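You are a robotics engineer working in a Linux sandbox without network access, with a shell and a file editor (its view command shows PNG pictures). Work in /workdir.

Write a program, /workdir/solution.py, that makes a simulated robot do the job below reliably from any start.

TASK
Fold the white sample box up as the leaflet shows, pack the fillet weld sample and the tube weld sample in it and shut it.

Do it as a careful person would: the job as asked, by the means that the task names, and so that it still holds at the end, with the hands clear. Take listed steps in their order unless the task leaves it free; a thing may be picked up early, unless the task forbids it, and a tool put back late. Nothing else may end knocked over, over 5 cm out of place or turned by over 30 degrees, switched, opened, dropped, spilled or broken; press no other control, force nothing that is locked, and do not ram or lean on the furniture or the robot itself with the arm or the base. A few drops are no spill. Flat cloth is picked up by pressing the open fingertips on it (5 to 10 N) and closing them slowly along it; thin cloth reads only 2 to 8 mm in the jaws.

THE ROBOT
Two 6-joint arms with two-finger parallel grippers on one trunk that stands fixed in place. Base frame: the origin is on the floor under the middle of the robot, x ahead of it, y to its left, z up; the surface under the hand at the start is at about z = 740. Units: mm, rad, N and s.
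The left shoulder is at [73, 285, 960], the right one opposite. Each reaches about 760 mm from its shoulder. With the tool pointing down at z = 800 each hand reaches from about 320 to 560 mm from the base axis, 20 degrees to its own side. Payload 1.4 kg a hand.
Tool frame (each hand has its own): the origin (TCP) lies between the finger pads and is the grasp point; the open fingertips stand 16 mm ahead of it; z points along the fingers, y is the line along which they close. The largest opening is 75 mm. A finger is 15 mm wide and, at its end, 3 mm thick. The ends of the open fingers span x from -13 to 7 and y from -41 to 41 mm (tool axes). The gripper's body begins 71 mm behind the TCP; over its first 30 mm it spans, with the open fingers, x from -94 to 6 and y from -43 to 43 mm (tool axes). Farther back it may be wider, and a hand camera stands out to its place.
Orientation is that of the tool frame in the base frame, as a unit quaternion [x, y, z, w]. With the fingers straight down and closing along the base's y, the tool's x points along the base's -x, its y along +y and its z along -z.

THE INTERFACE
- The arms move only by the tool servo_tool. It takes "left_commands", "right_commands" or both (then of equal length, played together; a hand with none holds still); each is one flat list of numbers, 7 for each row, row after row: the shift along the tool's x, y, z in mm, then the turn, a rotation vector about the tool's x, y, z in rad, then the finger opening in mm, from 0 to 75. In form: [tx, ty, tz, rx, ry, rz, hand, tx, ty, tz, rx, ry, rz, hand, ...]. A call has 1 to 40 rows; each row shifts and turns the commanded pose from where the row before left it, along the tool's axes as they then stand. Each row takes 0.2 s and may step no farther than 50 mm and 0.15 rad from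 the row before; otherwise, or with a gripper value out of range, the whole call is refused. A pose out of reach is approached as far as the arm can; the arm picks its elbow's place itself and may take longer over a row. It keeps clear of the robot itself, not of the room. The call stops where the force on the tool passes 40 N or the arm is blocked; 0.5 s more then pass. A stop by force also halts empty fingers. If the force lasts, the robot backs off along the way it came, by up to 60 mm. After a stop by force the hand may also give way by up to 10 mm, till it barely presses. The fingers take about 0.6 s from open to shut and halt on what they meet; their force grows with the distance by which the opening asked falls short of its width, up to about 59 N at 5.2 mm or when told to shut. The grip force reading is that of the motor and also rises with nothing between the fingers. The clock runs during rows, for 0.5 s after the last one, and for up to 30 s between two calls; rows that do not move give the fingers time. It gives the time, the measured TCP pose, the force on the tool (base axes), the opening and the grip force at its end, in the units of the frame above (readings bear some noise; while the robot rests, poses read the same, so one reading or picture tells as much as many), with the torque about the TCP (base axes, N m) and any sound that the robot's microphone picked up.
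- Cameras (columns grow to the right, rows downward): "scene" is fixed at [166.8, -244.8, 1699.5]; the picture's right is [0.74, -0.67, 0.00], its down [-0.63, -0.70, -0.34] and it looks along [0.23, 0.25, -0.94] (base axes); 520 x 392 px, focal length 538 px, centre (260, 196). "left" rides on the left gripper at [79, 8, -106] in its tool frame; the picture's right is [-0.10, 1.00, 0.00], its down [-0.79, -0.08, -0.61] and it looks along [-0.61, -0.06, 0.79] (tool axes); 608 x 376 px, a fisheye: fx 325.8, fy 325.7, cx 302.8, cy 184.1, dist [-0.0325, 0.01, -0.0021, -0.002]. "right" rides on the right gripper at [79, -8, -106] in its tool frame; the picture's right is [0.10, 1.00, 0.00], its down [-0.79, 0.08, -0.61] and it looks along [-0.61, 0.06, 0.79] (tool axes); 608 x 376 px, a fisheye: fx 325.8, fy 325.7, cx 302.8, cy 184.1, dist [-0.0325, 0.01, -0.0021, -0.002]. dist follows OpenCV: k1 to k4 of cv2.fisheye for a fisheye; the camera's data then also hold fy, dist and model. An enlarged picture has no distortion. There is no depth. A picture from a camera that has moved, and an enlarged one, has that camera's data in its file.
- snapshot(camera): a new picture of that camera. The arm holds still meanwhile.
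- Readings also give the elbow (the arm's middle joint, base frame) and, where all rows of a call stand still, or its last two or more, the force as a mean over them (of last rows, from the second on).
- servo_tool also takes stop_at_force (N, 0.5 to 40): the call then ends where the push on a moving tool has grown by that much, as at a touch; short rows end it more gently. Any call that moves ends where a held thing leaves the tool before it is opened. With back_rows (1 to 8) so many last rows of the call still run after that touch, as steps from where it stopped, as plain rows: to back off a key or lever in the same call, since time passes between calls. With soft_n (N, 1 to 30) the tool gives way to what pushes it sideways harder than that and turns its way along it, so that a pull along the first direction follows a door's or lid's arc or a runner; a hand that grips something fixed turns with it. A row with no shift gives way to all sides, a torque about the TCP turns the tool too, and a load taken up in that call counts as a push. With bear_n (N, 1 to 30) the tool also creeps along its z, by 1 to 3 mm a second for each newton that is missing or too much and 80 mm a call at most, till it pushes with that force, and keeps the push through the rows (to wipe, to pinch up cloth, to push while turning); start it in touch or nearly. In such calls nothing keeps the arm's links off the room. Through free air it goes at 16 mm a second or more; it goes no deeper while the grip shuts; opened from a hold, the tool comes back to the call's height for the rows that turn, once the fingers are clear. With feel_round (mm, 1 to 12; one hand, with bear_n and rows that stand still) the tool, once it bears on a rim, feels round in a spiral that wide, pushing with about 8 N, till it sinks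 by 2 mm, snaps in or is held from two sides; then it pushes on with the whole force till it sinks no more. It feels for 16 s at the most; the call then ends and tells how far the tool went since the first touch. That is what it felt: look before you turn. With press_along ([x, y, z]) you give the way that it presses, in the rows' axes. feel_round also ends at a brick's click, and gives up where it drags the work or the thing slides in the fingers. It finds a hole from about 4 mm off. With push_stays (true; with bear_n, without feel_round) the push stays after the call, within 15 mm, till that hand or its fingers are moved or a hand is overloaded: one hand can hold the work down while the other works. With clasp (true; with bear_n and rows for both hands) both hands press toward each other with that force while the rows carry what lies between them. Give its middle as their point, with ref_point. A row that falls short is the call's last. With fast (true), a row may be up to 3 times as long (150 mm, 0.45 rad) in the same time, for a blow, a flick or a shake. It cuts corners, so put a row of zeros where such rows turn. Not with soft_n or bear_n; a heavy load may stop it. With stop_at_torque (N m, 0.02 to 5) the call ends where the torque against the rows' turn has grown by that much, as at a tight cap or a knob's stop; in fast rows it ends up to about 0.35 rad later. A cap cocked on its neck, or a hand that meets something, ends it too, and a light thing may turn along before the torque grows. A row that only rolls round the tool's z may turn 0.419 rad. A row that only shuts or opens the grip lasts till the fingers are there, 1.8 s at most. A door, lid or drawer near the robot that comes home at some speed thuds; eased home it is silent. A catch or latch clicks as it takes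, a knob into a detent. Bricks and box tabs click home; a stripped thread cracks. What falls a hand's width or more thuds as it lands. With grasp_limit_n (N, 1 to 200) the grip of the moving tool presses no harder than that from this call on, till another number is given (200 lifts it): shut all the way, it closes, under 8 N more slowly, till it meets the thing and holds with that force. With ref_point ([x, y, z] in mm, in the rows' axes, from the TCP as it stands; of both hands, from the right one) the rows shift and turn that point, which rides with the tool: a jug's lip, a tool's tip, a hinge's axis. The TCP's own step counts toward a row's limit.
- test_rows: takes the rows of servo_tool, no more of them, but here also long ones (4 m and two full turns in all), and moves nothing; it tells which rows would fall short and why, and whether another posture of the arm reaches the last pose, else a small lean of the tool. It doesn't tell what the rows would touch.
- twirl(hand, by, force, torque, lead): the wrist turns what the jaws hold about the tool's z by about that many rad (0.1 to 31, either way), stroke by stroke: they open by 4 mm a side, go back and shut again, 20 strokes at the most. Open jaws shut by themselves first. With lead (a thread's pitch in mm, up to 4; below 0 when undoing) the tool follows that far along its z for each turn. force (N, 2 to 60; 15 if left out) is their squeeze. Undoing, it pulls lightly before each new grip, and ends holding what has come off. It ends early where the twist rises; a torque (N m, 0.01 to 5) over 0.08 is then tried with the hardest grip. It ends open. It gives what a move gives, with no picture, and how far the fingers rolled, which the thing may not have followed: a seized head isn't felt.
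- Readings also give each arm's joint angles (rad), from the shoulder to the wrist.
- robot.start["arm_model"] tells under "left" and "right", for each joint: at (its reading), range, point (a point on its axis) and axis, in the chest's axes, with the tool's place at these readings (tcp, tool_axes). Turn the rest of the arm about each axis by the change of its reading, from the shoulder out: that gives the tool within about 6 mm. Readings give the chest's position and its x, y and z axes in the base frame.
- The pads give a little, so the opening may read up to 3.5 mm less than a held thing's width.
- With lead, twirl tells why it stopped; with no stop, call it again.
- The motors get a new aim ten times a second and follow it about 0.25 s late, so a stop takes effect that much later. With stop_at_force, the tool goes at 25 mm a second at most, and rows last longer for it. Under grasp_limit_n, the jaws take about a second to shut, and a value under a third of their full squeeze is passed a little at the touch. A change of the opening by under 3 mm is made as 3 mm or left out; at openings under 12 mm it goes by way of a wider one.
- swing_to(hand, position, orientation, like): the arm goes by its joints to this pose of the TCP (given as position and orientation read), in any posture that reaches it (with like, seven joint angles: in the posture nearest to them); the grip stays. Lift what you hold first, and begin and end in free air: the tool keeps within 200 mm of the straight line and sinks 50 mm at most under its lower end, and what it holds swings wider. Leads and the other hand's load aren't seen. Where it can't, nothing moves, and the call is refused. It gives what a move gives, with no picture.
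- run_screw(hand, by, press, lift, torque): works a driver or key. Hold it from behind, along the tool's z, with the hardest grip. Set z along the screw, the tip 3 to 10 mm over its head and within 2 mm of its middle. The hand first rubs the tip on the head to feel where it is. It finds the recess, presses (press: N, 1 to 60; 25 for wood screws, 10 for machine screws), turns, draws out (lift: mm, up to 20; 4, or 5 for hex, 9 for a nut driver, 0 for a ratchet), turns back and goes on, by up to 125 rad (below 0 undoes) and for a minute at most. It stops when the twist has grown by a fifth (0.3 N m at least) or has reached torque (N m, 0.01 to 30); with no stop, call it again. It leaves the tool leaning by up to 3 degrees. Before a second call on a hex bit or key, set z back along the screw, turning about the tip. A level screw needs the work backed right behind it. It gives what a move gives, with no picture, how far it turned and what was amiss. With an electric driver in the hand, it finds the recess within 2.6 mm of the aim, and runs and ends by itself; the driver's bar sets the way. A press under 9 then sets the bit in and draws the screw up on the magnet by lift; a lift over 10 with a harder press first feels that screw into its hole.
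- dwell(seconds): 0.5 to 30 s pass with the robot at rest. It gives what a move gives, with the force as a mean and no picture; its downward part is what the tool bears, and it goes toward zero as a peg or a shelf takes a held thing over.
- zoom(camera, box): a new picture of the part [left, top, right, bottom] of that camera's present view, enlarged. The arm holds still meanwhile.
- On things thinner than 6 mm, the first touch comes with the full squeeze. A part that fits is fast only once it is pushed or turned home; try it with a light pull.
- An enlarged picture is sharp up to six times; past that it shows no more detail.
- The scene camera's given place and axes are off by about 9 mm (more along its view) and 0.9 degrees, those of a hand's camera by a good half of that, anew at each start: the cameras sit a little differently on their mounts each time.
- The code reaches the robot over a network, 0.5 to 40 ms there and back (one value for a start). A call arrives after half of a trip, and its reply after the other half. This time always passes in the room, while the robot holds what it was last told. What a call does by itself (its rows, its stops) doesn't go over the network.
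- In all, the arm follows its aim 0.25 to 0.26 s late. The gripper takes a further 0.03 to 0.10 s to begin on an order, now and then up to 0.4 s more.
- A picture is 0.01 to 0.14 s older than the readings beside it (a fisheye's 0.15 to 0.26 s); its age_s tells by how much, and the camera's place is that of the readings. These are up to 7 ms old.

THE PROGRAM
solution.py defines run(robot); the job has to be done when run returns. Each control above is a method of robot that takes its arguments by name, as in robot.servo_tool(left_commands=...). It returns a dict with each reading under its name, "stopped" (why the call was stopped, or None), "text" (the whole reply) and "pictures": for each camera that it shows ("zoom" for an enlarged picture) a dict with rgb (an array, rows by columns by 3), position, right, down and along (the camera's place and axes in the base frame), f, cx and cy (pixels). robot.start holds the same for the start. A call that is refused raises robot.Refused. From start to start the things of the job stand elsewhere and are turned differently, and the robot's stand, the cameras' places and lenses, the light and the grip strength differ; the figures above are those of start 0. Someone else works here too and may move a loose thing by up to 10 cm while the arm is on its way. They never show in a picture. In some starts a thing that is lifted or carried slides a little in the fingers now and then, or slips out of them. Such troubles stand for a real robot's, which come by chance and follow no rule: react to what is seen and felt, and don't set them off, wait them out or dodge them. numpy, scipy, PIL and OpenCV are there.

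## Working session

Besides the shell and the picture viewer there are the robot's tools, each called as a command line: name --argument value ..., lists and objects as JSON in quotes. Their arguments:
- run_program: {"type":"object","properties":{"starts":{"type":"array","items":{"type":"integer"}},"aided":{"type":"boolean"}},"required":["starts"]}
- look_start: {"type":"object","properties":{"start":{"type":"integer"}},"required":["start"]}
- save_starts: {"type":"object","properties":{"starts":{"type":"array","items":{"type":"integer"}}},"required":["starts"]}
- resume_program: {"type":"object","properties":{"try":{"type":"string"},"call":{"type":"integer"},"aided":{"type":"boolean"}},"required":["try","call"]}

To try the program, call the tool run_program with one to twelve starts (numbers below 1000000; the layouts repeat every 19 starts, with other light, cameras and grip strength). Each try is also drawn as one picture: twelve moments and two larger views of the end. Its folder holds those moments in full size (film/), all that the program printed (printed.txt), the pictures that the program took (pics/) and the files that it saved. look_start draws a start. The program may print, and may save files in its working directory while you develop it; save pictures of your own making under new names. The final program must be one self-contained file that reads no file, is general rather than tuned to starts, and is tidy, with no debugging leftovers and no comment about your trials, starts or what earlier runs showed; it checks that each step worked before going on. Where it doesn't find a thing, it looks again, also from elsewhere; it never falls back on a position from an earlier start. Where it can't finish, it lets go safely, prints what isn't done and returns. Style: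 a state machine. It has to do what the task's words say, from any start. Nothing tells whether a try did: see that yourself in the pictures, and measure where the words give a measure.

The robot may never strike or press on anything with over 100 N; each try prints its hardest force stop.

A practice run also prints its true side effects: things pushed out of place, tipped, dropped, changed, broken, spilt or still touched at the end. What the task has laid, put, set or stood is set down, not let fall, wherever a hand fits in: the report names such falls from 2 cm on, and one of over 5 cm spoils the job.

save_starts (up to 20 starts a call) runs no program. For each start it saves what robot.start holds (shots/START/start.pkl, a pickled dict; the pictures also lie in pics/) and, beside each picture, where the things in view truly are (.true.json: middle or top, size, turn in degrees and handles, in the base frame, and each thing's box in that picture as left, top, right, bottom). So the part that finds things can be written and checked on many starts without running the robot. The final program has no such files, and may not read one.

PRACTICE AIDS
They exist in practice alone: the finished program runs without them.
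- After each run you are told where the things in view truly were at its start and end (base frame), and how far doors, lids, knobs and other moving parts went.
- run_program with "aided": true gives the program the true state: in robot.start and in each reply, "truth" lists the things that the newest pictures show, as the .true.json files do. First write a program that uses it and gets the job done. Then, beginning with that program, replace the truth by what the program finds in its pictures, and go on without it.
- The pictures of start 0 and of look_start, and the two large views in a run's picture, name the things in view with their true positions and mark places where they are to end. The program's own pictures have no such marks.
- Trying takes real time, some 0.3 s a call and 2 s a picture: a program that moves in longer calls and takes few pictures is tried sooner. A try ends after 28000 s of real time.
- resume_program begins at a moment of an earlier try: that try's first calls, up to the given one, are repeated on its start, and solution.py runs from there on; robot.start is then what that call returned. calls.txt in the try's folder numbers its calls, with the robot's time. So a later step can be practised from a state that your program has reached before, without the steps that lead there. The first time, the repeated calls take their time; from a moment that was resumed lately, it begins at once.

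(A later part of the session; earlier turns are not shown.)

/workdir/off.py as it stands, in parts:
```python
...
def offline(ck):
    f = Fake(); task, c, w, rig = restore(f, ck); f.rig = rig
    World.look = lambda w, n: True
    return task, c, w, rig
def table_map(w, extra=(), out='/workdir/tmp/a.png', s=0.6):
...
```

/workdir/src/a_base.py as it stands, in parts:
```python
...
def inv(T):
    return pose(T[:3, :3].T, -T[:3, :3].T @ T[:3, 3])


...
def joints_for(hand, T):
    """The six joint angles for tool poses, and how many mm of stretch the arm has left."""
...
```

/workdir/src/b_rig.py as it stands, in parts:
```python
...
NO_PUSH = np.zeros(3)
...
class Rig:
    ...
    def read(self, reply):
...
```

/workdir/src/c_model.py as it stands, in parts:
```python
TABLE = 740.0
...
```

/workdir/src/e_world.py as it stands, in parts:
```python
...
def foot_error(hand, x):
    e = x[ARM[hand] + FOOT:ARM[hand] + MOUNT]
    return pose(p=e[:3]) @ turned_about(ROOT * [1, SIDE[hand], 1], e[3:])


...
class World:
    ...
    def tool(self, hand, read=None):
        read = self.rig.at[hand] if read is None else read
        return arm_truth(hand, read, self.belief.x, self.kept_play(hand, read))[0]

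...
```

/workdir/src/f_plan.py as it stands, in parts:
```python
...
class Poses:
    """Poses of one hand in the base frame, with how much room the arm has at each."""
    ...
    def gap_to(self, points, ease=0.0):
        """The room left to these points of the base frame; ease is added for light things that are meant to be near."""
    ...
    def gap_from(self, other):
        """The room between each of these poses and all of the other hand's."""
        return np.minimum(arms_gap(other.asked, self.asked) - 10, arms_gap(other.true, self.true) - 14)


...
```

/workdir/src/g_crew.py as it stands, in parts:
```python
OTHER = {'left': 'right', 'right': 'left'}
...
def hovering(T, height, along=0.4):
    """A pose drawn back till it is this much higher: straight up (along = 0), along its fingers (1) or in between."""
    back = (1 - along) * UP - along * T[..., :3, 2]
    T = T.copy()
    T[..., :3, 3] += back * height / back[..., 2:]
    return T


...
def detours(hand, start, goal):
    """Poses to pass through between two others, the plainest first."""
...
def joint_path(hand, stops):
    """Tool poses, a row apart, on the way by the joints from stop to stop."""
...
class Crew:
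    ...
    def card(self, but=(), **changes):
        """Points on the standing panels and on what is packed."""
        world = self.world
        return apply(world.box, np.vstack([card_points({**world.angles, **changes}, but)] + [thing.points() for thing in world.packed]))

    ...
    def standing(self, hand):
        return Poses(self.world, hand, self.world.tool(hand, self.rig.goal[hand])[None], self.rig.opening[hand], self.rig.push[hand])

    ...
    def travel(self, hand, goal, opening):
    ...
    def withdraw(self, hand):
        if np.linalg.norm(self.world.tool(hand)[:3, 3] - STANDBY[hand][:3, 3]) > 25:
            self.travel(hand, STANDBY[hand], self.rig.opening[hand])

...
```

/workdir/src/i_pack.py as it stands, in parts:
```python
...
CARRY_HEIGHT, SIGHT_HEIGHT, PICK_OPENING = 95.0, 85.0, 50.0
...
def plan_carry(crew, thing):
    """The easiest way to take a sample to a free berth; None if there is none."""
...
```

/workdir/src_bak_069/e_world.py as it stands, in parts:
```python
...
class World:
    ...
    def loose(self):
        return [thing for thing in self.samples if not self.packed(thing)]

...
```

resume_program --try "runs/116_start53" --call 470 --aided true

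```text
start 53: the program ran to its end; ended at 909 s after 21 calls; force stops 0; side effects: none; picture: runs/117_start53/film.png
truly, at the start (base frame, mm): white sample box middle [432.0, 170.0, 741.0], turned -17.0 degrees; fillet weld sample middle [362.0, -130.0, 749.0], turned -110.0 degrees; white sample box inside top [432.0, 172.0, 743.0], turned -17.0 degrees; tube weld sample middle [561.0, -171.0, 751.0], turned 179.0 degrees; white sample box left front ear middle [300.0, 98.0, 741.0], turned to -0.0 degrees (shut 90.0, open 0.0); white sample box left side middle [331.0, 201.0, 741.0], turned to -0.0 degrees (shut 90.0, open 0.0); white sample box front wall middle [400.0, 64.0, 741.0], turned to -0.0 degrees (shut 90.0, open 0.0); white sample box wall top middle [390.0, 33.0, 741.0], turned to -0.0 degrees (shut 90.0, open 0.0); white sample box inner wall middle [381.0, 3.0, 741.0], turned to -0.0 degrees (shut 90.0, open 0.0); white sample box left back ear middle [362.0, 304.0, 741.0], turned to 0.0 degrees (shut 90.0, open 0.0); white sample box back wall middle [464.0, 276.0, 741.0], turned to -0.0 degrees (shut 90.0, open 0.0); white sample box right front ear middle [502.0, 37.0, 741.0], turned to -0.0 degrees (shut 90.0, open 0.0); white sample box right side middle [533.0, 139.0, 741.0], turned to -0.0 degrees (shut 90.0, open 0.0); white sample box right back ear middle [564.0, 242.0, 741.0], turned to 0.0 degrees (shut 90.0, open 0.0); white sample box left lid wing middle [406.0, 408.0, 741.0], turned to 0.0 degrees (shut 90.0, open 0.0); white sample box lid middle [495.0, 377.0, 741.0], turned to 0.0 degrees (shut 90.0, open 0.0)
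truly, at the end (base frame, mm): white sample box middle [363.0, 185.0, 741.0], turned -13.0 degrees; fillet weld sample middle [347.0, 149.0, 752.0], turned 168.0 degrees; white sample box inside top [363.0, 186.0, 743.0], turned -13.0 degrees; tube weld sample middle [556.0, -172.0, 751.0], turned -180.0 degrees; white sample box left back ear middle [333.0, 270.0, 771.0], turned to 92.7 degrees (shut 90.0, open 0.0); white sample box left side middle [288.0, 202.0, 771.0], turned to 88.8 degrees (shut 90.0, open 0.0); white sample box left lid wing middle [320.0, 420.0, 742.0], turned to 0.1 degrees (shut 90.0, open 0.0); white sample box back wall middle [387.0, 293.0, 742.0], turned to 0.0 degrees (shut 90.0, open 0.0); white sample box right back ear middle [425.0, 247.0, 770.0], turned to 97.2 degrees (shut 90.0, open 0.0); white sample box lid middle [411.0, 395.0, 742.0], turned to -0.0 degrees (shut 90.0, open 0.0); white sample box wall top middle [345.0, 108.0, 800.0], turned to 81.5 degrees (shut 90.0, open 0.0); white sample box left front ear middle [299.0, 119.0, 771.0], turned to 89.6 degrees (shut 90.0, open 0.0); white sample box right side middle [437.0, 168.0, 771.0], turned to 91.2 degrees (shut 90.0, open 0.0); white sample box inner wall middle [346.0, 112.0, 772.0], turned to 97.7 degrees (shut 90.0, open 0.0); white sample box front wall middle [344.0, 105.0, 771.0], turned to 89.6 degrees (shut 90.0, open 0.0); white sample box lid flap middle [434.0, 494.0, 742.0], turned to 0.0 degrees (shut 90.0, open 0.0)
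truly, parts that move: white sample box left front ear turns from 90 (shut) to 0 (open) degrees: -0 at the start, -73.1 to 172 on the way, 89.6 at the end; white sample box left side turns from 90 (shut) to 0 (open) degrees: -0 at the start, -0 to 159.7 on the way, 88.8 at the end; white sample box front wall turns from 90 (shut) to 0 (open) degrees: -0 at the start, -1.1 to 90.6 on the way, 89.6 at the end; white sample box wall top turns from 90 (shut) to 0 (open) degrees: -0 at the start, -0.3 to 97.8 on the way, 81.5 at the end; white sample box inner wall turns from 90 (shut) to 0 (open) degrees: -0 at the start, -0 to 109.5 on the way, 97.7 at the end; white sample box left back ear turns from 90 (shut) to 0 (open) degrees: 0 at the start, -71.5 to 172 on the way, 92.7 at the end; white sample box back wall turns from 90 (shut) to 0 (open) degrees: -0 at the start, -0.5 to 0.7 on the way, 0 at the end; white sample box right front ear turns from 90 (shut) to 0 (open) degrees: -0 at the start, -76.9 to 172 on the way, 89.6 at the end
```

```bash
cd /workdir && cat runs/117_start53/log.txt | cut -c1-260; ls runs/117_start53/pics | tail -12
```

```text
STATE 470 t0 cpu0 pack
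  look 473 r FAIL err [-1 -6 -1] T+4 I-4 
  look   spot  tub/tub [  5 -10] -0 | loose 1
   mv 474 r tool [ 561. -180.  774.] miss [ 0.3  0.8 -0.3] w 50.0 z [ 5. -2. -8.] y [ 0. 10. -2.] None [('fill', [347.0, 149.0, 752.0], 168.0), ('tube', [561.0, -171.0, 751.0], 179.0)]
   mv 476 r tool [ 561. -180.  774.] miss [ 0.3  0.9 -0.1] w 50.0 z [ 5. -2. -8.] y [ 0. 10. -2.] None [('fill', [347.0, 149.0, 752.0], 168.0), ('tube', [561.0, -171.0, 751.0], 179.0)]
   mv 478 r tool [ 567. -181.  753.] miss [-0.7 -0.3 -0.9] w 50.0 z [ 5. -2. -8.] y [ 0. 10. -2.] None [('fill', [347.0, 149.0, 752.0], 168.0), ('tube', [561.0, -171.0, 751.0], 179.0)]
   mv 480 r tool [ 569. -180.  753.] miss [-2.7 -0.7 -1.4] w 21.1 z [ 5. -2. -8.] y [ 0. 10. -2.] None [('fill', [347.0, 149.0, 752.0], 168.0), ('tube', [561.0, -171.0, 751.0], 180.0)]
   mv 482 r tool [ 550. -172.  838.] miss [-1.7 -1.5 -0.9] w 21.1 z [ 5. -2. -8.] y [ 0. 10. -2.] None [('fill', [347.0, 149.0, 752.0], 168.0), ('tube', [543.0, -166.0, 833.0], 179.0)]
   mv 485 r tool [ 563. -181.  753.] miss [ 2.5  0.2 -1.3] w 20.9 z [ 5. -2. -9.] y [ 0. 10. -2.] None [('fill', [347.0, 149.0, 752.0], 168.0), ('tube', [556.0, -172.0, 751.0], -180.0)]
   mv 487 r tool [ 548. -172.  846.] miss [-1.6 -0.6  0.8] w 36.0 z [ 5. -2. -8.] y [ 0. 10. -2.] None [('fill', [347.0, 149.0, 752.0], 168.0), ('tube', [556.0, -172.0, 751.0], -180.0)]
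  look 488 r FAIL err [-1 -6 -1] T+4 I-4 
  look   spot  tub/tub [ 4 -7] 0 | loose 1
  look 491 r FAIL err [-1 -6 -1] T+4 I-4 
  look   spot  tub/tub [ 1 -6] -2 | loose 1
[  6.1 -13.7 -19.3   0.    0.   -0.    0.   -0.    0.   -0.   -0.   -0.    0.    0.    0.    0.   -5.6   1.5   3.1   0.   -0.   -0.    4.7  -0.2   5.3  -0.    0.    0.   -0.   -0.   -0.    0.    0.
   0.   -0.    0.   -0.    0.    0.   -0.    0.   -0.    0.    0.    4.    1.8  -1.2  -0.   -0.   -0.   -8.8   1.9   4.   -0.   -0.   -0.   -0.    0.   -0.   -0.    0.    0. ]
527_right.json
527_right.png
529_right.json
529_right.png
531_right.json
531_right.png
536_right.json
536_right.png
538_right.json
538_right.png
541_right.json
541_right.png
```

```bash
cd /workdir && cat off.py; cat src/f_plan.py; sed -n 1,130p src/a_base.py
```

```text
# offline: restore a checkpoint on a robot that follows its commands exactly
import glob, os, sys
os.makedirs('/workdir/tmp/off', exist_ok=True); os.chdir('/workdir/tmp/off')
for f in sorted(glob.glob('/workdir/src/[a-y]_*.py')) + ['/workdir/src/dev.py']: exec(compile(open(f).read(), f, 'exec'))
import time
def log(*a): print(*a)
class Fake:
    Refused = RuntimeError
    start = {}
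    def reply(self):
        r = dict(text='', stopped=None); rig = self.rig
        for h in HANDS:
            T = rig.goal[h]
            r.update({h + '_position': T[:3, 3], h + '_orientation': Rotation.from_matrix(T[:3, :3]).as_quat(), h + '_force': [0] * 3, h + '_torque': [0] * 3,
                      h + '_width': rig.opening[h], h + '_gripper_force': 0, h + '_joint angles': np.insert(joints_for(h, T)[0], 2, 0)})
        return r
    def test_rows(self, **k): return dict(text='')
    def servo_tool(self, **k): return self.reply()
def offline(ck):
    f = Fake(); task, c, w, rig = restore(f, ck); f.rig = rig
    World.look = lambda w, n: True
    return task, c, w, rig
def table_map(w, extra=(), out='/workdir/tmp/a.png', s=0.6):
    im = np.zeros((int(900 * s), int(1300 * s), 3), np.uint8)
    def px(P): P = np.asarray(P); return np.stack([(650 - P[..., 1]) * s, (900 - P[..., 0]) * s], -1).astype(int)
    for P in VOXELS[..., 0, :][w.table.top > 0]: cv2.circle(im, tuple(px(P).tolist()), 3, (60, 110, 150), -1)
    for P in w.table.obstacles: cv2.circle(im, tuple(px(P).tolist()), 2, (0, 0, int(80 + (P[2] - 740) / 2)), -1)
    for T, o in zip(panel_poses(w.angles).values(), OUTLINES): cv2.polylines(im, [px(apply(w.box @ T, np.pad(o, ((0, 0), (0, 1)))))], True, (255, 255, 255))
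    for t in w.loose:
        for P in t.points(): cv2.circle(im, tuple(px(P).tolist()), 1, (255, 200, 0), -1)
    for h in HANDS:
        for P, r in zip(arm_balls(h, joints_for(h, w.tool(h))[0], w.rig.width[h]), RADII): cv2.circle(im, tuple(px(P).tolist()), int(r * s), (0, 200, 0), 1)
    for P in extra: cv2.circle(im, tuple(px(P).tolist()), 2, (255, 0, 255), -1)
    if out: cv2.imwrite(out, im)
    return im


# Balls (x, y, z, radius) round one finger and round the gripper in the tool frame, and round the wrist at its knuckle.
FINGER_BALLS = np.array([(7, -9, 4, 5), (-4, 9, -3, 10), (0, 20, -58, 8), (-36, 16, -46, 9), (-58, 28, -78, 7)], float)
GRIPPER_BALLS = np.array([(x, s * y, z, r) for x, y, z, r in ((-15, 43, -94, 11), (-51, 33, -101, 8), (-98, 30, -74, 11))
                          for s in (1, -1)] + [(-44, 0, -152, 30), (-54, 11, -159, 35), (88, 3, -129, 13), (40, 0, -116, 11)], float)
WRIST_BALLS = np.array([(73, 0, 0, 36), (53, 0, -43, 30), (8, 0, -64, 50)], float)
FOREARM_STOPS, UPPER_ARM_STOPS = np.array([0.2, 0.4, 0.6, 0.8, 1.0]), np.array([0.18, 0.36, 0.54])
RADII = np.concatenate([FINGER_BALLS[:, 3], FINGER_BALLS[:, 3], GRIPPER_BALLS[:, 3], WRIST_BALLS[:, 3], [33, 33, 33, 35, 42, 38, 38, 38]])
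PAST_FINGERS, WRIST_TO_ELBOW, TO_ELBOW = slice(2 * len(FINGER_BALLS), None), slice(-13, -3), slice(-3)
LENS = np.array([82.0, 0.0, -116.0])
AMPLE, TRUNK_MARGIN = 25.0, 12.0


def arm_balls(hand, q, opening):
    T, points, axes = arm_at(hand, q)
    shift = np.asarray(opening)[..., None, None] * [0, 0.5, 0] + np.zeros(q.shape[:-1] + (1, 3))
    local = np.concatenate([(FINGER_BALLS[:, :3] + shift) * [1, s, 1] for s in (1, -1)]
                           + [GRIPPER_BALLS[:, :3] * [1, SIDE[hand], 1] + 0 * shift], -2)
    shoulder, elbow, wrist, knuckle = (points[..., k, None, :] for k in (1, 2, 3, 4))
    ahead = -SIDE[hand] * axes[..., 4, None, :]
    return np.concatenate([local @ np.swapaxes(T[..., :3, :3], -1, -2) + T[..., None, :3, 3],
                           knuckle - WRIST_BALLS[:, :1] * ahead + WRIST_BALLS[:, 2:3] * (knuckle - wrist) / WRIST,
                           wrist + FOREARM_STOPS[:, None] * (elbow - wrist), elbow + UPPER_ARM_STOPS[:, None] * (shoulder - elbow)], -2)


def outside(excess):
    """The distance from a box, given how far a point lies beyond each pair of its faces."""
    return np.linalg.norm(np.maximum(excess, 0), axis=-1) + np.minimum(excess.max(-1), 0)


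def trunk_gap(balls):
    platform = outside(np.maximum(PLATFORM[0] - balls, balls - PLATFORM[1]))
    post = outside(np.stack([np.hypot(balls[..., 0] - ROOT[0], np.abs(balls[..., 1]) - ROOT[1]) - 57,
                             np.maximum(balls[..., 2] - 1023, 880 - balls[..., 2])], -1))
    return (np.minimum(platform, post) - RADII)[..., TO_ELBOW].min(-1)


def platform_gap(points):
    """How far ahead of the robot's platform the card is that stands too high to pass under it."""
    return np.where(points[..., 2] > TABLE + 25, points[..., 0] - PLATFORM[1, 0], np.inf).min(-1)


def arms_gap(one, other):
    """The least gap between one arm along its whole way and each pose of the other."""
    a = one.reshape(-1, 3)
    square = dot(a, a) + dot(other, other)[..., None] - 2 * other @ a.T
    gaps = np.sqrt(np.maximum(square, 0)) - np.tile(RADII, len(a) // len(RADII))
    return (gaps.min(-1) - RADII).min(-1) + 6


def gripper_gap(points, opening):
    """How far points in the tool frame are from the fingers, the gripper's body and its camera."""
    x, y, z = np.moveaxis(points, -1, 0)
    across = np.abs(y) - opening / 2
    back, thick = np.interp(z, (-62, -8, 16), (-75, -24, -13)), np.interp(z, (-62, -8, 16), (33, 9, 3.5))
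    finger = np.maximum.reduce([x - 7, 0.8 * (back - x), -across, 0.93 * (across - thick), z - 16, -62 - z])
    body = np.maximum.reduce([x - 7, -94 - x, np.abs(y) - np.maximum(45, opening / 2 + 36), z + 62, -200 - z])
    return np.minimum.reduce([finger, body, np.linalg.norm(points - LENS, axis=-1) - 24])


def panel_points(outline, spacing=9.0):
    low, high = outline.min(0), outline.max(0)
    grid = np.stack(np.meshgrid(*(np.linspace(a, b, 2 + int((b - a) / spacing)) for a, b in zip(low, high))), -1).reshape(-1, 2)
    flat = np.vstack([grid[depth_inside(half_planes(outline), grid) > -0.1], outline])
    return np.column_stack([flat, np.zeros(len(flat))])


PANEL_POINTS = dict(zip(NAMES, map(panel_points, OUTLINES)))


def card_points(angles, but=()):
    """Points on the panels that stand up from the table, in the box frame."""
    points = np.vstack([apply(T, PANEL_POINTS[name]) for name, T in panel_poses(angles).items() if name not in but])
    return points[points[:, 2] > 6]


def arm_room(world, hand, T):
    """A quick measure of the room that an arm has at poses, by its reach, its joints' ends, the walls and the trunk."""
    q, stretch = world.joints(hand, T)
    room = np.minimum.reduce([4 * stretch, np.degrees(q[:, 2] - FOREARM_BEND) - 5, spare_turn(q),
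                              world.table.wall_gap(T[:, :3, 3] - 200 * T[:, :3, 2]) - 50])
    near = (room > 0) & (T[:, 0, 3] < 360)
    room[near] = np.minimum(room[near], trunk_gap(arm_balls(hand, q[near], 30.0)) - TRUNK_MARGIN)
    return room


class Poses:
    """Poses of one hand in the base frame, with how much room the arm has at each."""

    def __init__(self, world, hand, T, opening, push, point=TIP):
        self.hand, self.T, self.opening = hand, T, opening + np.zeros(len(T))
        self.q, stretch = world.joints(hand, T)
        asked = loaded(hand, self.q, push + np.zeros((len(T), 3)), point)
        self.read, self.asked = arm_balls(hand, self.q, self.opening), arm_balls(hand, asked, self.opening)
        self.true = arm_balls(hand, joints_for(hand, T)[0], self.opening)
        bend = np.minimum(self.q[:, 2], asked[:, 2]) - FOREARM_BEND
        offset = np.linalg.norm(self.asked[:, 0] - self.read[:, 0], axis=1)
        self.room = np.minimum.reduce([4 * stretch, np.degrees(bend) - 5, spare_turn(self.q), spare_turn(asked) + 4,
                                       (MOST_OFFSET + 35 - offset) / 2, np.where(T[:, 2, :3] @ TIP + T[:, 2, 3] > TABLE - 3, np.inf, 0),
                                       np.minimum(trunk_gap(self.read), trunk_gap(self.asked)) - TRUNK_MARGIN,
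                                       (self.true[:, :, 2] - RADII - TABLE)[:, PAST_FINGERS].min(1),
                                       (world.table.wall_gap(self.true) - RADII).min(1)])

    def pick(self, index):
        part = copy.copy(self)
        for name, value in vars(self).items():
            setattr(part, name, value if name == 'hand' else value[index])
        return part

    def gap_to(self, points, ease=0.0):
        """The room left to these points of the base frame; ease is added for light things that are meant to be near."""
        if not len(points):
            return np.full(len(self.T), AMPLE)
        local = (points - self.T[:, None, :3, 3]) @ self.T[:, :3, :3]
        arm, radii = self.true[:, WRIST_TO_ELBOW], RADII[WRIST_TO_ELBOW]
        square = dot(points, points) + dot(arm, arm)[..., None] - 2 * arm @ points.T
        gap = np.minimum(gripper_gap(local, self.opening[:, None]).min(1), (np.sqrt(np.abs(square.min(-1))) - radii).min(1))
        return gap + ease

    def gap_from(self, other):
        """The room between each of these poses and all of the other hand's."""
        return np.minimum(arms_gap(other.asked, self.asked) - 10, arms_gap(other.true, self.true) - 14)


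def tightness(room, margin=0.0):
    """What little room costs, the more so with a margin; none at all rules a pose out."""
    return np.where(room > 0, np.maximum(AMPLE + margin - room, 0) ** 2 / AMPLE, np.inf)
import collections
import contextlib
import copy
import itertools
import math
import re
import numpy as np
import cv2
from scipy import ndimage
from scipy.spatial.transform import Rotation

LENGTHWISE, CROSSWISE, UP = np.eye(3)


def unit(v):
    v = np.asarray(v, float)
    return v / np.linalg.norm(v)


def dot(a, b):
    return np.sum(a * b, -1)


def cross(a, b):
    a, b = np.asarray(a, float), np.asarray(b, float)
    return a[..., [1, 2, 0]] * b[..., [2, 0, 1]] - a[..., [2, 0, 1]] * b[..., [1, 2, 0]]


def level(azimuth):
    return np.stack([np.cos(azimuth), np.sin(azimuth), 0.0 * azimuth], -1)


def tipped(out, angle):
    """Straight up, tipped toward out by an angle."""
    angle = np.asarray(angle)[..., None]
    return out * np.sin(angle) + UP * np.cos(angle)


def rot(vec):
    return cv2.Rodrigues(np.asarray(vec, float))[0]


def about(axis, degrees):
    return rot(np.asarray(axis, float) * math.radians(degrees))


def rotvec(R):
    return Rotation.from_matrix(R).as_rotvec()


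def pose(R=None, p=(0, 0, 0)):
    T = np.eye(4)
    if R is not None:
        T[:3, :3] = R
    T[:3, 3] = p
    return T


def inv(T):
    return pose(T[:3, :3].T, -T[:3, :3].T @ T[:3, 3])


def apply(T, P):
    return np.asarray(P, float) @ T[:3, :3].T + T[:3, 3]


def aim(along, closing):
    """Tool orientation with the fingers along one direction, closing along the other."""
    z = unit(along)
    y = unit(np.asarray(closing, float) - z * np.dot(closing, z))
    return np.column_stack([cross(y, z), y, z])


def blend(A, B, s):
    turn = rotvec(A[:3, :3].T @ B[:3, :3])
    return pose(A[:3, :3] @ rot(s * turn), A[:3, 3] + s * (B[:3, 3] - A[:3, 3]))


def wrap(a):
    return (a + math.pi) % (2 * math.pi) - math.pi


SIDE = {'left': 1.0, 'right': -1.0}
JOINT_LOW = np.array([-2.583, -1.536, 0.035, -1.536, 0.035, -2.059])
JOINT_HIGH = np.array([3.019, 2.059, 3.054, 1.536, 3.107, 2.059])
ROOT = np.array([60.0, 300.0, 960.0])
SHOULDER, UPPER_ARM, FOREARM, FOREARM_BEND, WRIST, HAND, CRANK = 20.0, 264.0, 252.25, 0.2402, 74.0, 166.35, 44.1


def joints_for(hand, T):
    """The six joint angles for tool poses, and how many mm of stretch the arm has left."""
    s, x, z = SIDE[hand], T[..., :3, 0], T[..., :3, 2]
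    knuckle = T[..., :3, 3] - HAND * z - CRANK * x - ROOT * [1, s, 1]
    azimuth = np.arctan2(knuckle[..., 1], knuckle[..., 0])
    out, across = level(azimuth), level(azimuth + math.pi / 2)
    pitch = np.arctan2(dot(z, out), z[..., 2]) % (2 * math.pi)
    r = dot(knuckle, out) - SHOULDER - WRIST * np.sin(pitch)
    h = knuckle[..., 2] - WRIST * np.cos(pitch)
    d = np.hypot(r, h)
    bend = np.arccos(np.clip((d * d - UPPER_ARM ** 2 - FOREARM ** 2) / (2 * UPPER_ARM * FOREARM), -1, 1))
    shoulder = np.arctan2(r, h) - np.arctan2(FOREARM * np.sin(bend), UPPER_ARM + FOREARM * np.cos(bend))
    elbow = bend + FOREARM_BEND
    ahead = tipped(out, pitch + math.pi / 2)
    roll = np.arctan2(dot(x, cross(z, ahead)), dot(x, ahead))
    yaw = math.pi / 2 + s * np.arcsin(np.clip(dot(z, across), -1, 1))
    return np.stack([-s * azimuth, shoulder, elbow, pitch - shoulder - elbow, yaw, -s * roll], -1), UPPER_ARM + FOREARM - d


def arm_at(hand, q):
    """For joint angles: the tool's pose, points on the six joint axes, and their directions."""
    s = SIDE[hand]
    out, across = level(-s * q[..., 0]), level(math.pi / 2 - s * q[..., 0])
    root = ROOT * [1, s, 1] + 0 * out
    shoulder = root + SHOULDER * out
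    elbow = shoulder + UPPER_ARM * tipped(out, q[..., 1])
    wrist = elbow + FOREARM * tipped(out, q[..., 1] + q[..., 2] - FOREARM_BEND)
    pitch = q[..., 1:4].sum(-1)
    link, ahead = tipped(out, pitch), tipped(out, pitch + math.pi / 2)
    knuckle = wrist + WRIST * link
    z = link * np.sin(q[..., 4:5]) - s * across * np.cos(q[..., 4:5])
    x = ahead * np.cos(q[..., 5:]) - s * cross(z, ahead) * np.sin(q[..., 5:])
    T = np.zeros(q.shape[:-1] + (4, 4))
    T[..., :3, :] = np.stack([x, cross(z, x), z, knuckle + HAND * z + CRANK * x], -1)
    T[..., 3, 3] = 1
    return (T, np.stack([root, shoulder, elbow, wrist, knuckle, knuckle], -2),
            np.stack([-s * UP + 0 * out, across, across, across, -s * ahead, -s * z], -2))


def joint_axes(hand, T):
    return arm_at(hand, joints_for(hand, T)[0])[1:]
```

```bash
cd /workdir && sed -n 480,492p runs/117_start53/calls.txt | cut -c1-200; tail -22 runs/117_start53/calls.txt | cut -c1-120
```

```text
480 896.0 s servo_tool
481 896.0 s snapshot
482 898.2 s servo_tool
483 899.1 s test_rows
484 900.2 s servo_tool
485 903.1 s servo_tool
486 903.1 s snapshot
487 906.5 s servo_tool
488 906.5 s snapshot
489 907.0 s test_rows
490 909.1 s servo_tool
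491 909.1 s snapshot
470 882.7 s snapshot
471 883.8 s test_rows
472 888.5 s servo_tool
473 888.5 s snapshot
474 890.4 s servo_tool
475 890.4 s snapshot
476 891.3 s servo_tool
477 891.3 s snapshot
478 892.9 s servo_tool
479 892.9 s snapshot
480 896.0 s servo_tool
481 896.0 s snapshot
482 898.2 s servo_tool
483 899.1 s test_rows
484 900.2 s servo_tool
485 903.1 s servo_tool
486 903.1 s snapshot
487 906.5 s servo_tool
488 906.5 s snapshot
489 907.0 s test_rows
490 909.1 s servo_tool
491 909.1 s snapshot
```

```bash
cd /workdir && cat > t64.py <<'EOF'
exec(open('/workdir/off.py').read())
task, c, w, rig = offline('116_start53/470')
thing = w.loose[0]
plan = plan_carry(c, thing); hand = plan.hand
A = hovering(thing.T @ plan.pick, SIGHT_HEIGHT); B = w.box @ hovering(plan.place, CARRY_HEIGHT)
print(hand, A[:3, 3], B[:3, 3])
c.withdraw(OTHER[hand]); print('other', w.tool(OTHER[hand])[:3, 3])
c.travel(hand, A, 0.0)
other = c.standing(OTHER[hand]); card = c.card(); foot = foot_error(hand, w.belief.x)
for k, via in enumerate(itertools.islice(detours(hand, A, B), 0, 12)):
    stops, stretch = joints_for(hand, inv(foot) @ np.array([A] + via + [B]))
    path = foot @ joint_path(hand, stops)
    p = Poses(w, hand, path, 0.0, NO_PUSH)
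    parts = dict(room=p.room, card=p.gap_to(card), clut=p.gap_to(w.clutter), other=p.gap_from(other) + 6, table=p.true[:, :, 2].min(1) - TABLE)
    print(k, stretch.round(), {n: (round(v.min()), int(v.argmin()), len(v)) for n, v in parts.items()})
print(np.degrees(stops))
table_map(w, [A[:3, 3], B[:3, 3]])
EOF
python3 t64.py
```

```text
right [ 534.8 -164.6  850. ] [330.3 217.2 866.6]
other [287.5 331.7 950.8]
0 [84.  1.] {'room': (4, 12, 13), 'card': (37, 8, 13), 'clut': (60, 0, 13), 'other': (-17, 12, 13), 'table': (103, 0, 13)}
1 [84. 78. 22.  1.] {'room': (4, 14, 15), 'card': (37, 10, 15), 'clut': (68, 0, 15), 'other': (-17, 14, 15), 'table': (117, 14, 15)}
2 [84. 55. 22.  1.] {'room': (4, 17, 18), 'card': (43, 17, 18), 'clut': (73, 0, 18), 'other': (-17, 17, 18), 'table': (117, 17, 18)}
3 [84. 23. 22.  1.] {'room': (4, 21, 22), 'card': (43, 21, 22), 'clut': (74, 0, 22), 'other': (-17, 21, 22), 'table': (117, 21, 22)}
4 [ 84.  78. 174.  22.   1.] {'room': (4, 32, 33), 'card': (43, 32, 33), 'clut': (68, 0, 33), 'other': (-17, 32, 33), 'table': (117, 32, 33)}
5 [ 84.  55. 174.  22.   1.] {'room': (4, 35, 36), 'card': (43, 35, 36), 'clut': (73, 0, 36), 'other': (-17, 35, 36), 'table': (117, 35, 36)}
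6 [ 84.  23. 174.  22.   1.] {'room': (4, 36, 37), 'card': (43, 36, 37), 'clut': (74, 0, 37), 'other': (-17, 36, 37), 'table': (117, 36, 37)}
7 [84. 54.  1.] {'room': (4, 13, 14), 'card': (43, 13, 14), 'clut': (64, 0, 14), 'other': (-17, 13, 14), 'table': (108, 0, 14)}
8 [ 84.  78. 113.   1.] {'room': (4, 24, 25), 'card': (40, 20, 25), 'clut': (68, 0, 25), 'other': (-17, 24, 25), 'table': (117, 24, 25)}
9 [84. 48. 22.  1.] {'room': (4, 16, 17), 'card': (43, 16, 17), 'clut': (82, 0, 17), 'other': (-17, 16, 17), 'table': (117, 16, 17)}
10 [84. 78. 30. 22.  1.] {'room': (4, 18, 19), 'card': (36, 13, 19), 'clut': (68, 0, 19), 'other': (-17, 18, 19), 'table': (117, 18, 19)}
11 [84. 95.  1.] {'room': (4, 27, 28), 'card': (12, 22, 28), 'clut': (57, 0, 28), 'other': (-18, 26, 28), 'table': (77, 4, 28)}
[[ 21.9  41.8  80.2  35.7 112.2  20.2]
 [ 46.5  48.4  84.5  78.8 118.1  -4.9]
 [ 69.5  70.6  22.3  70.2 127.1  79.4]]
```

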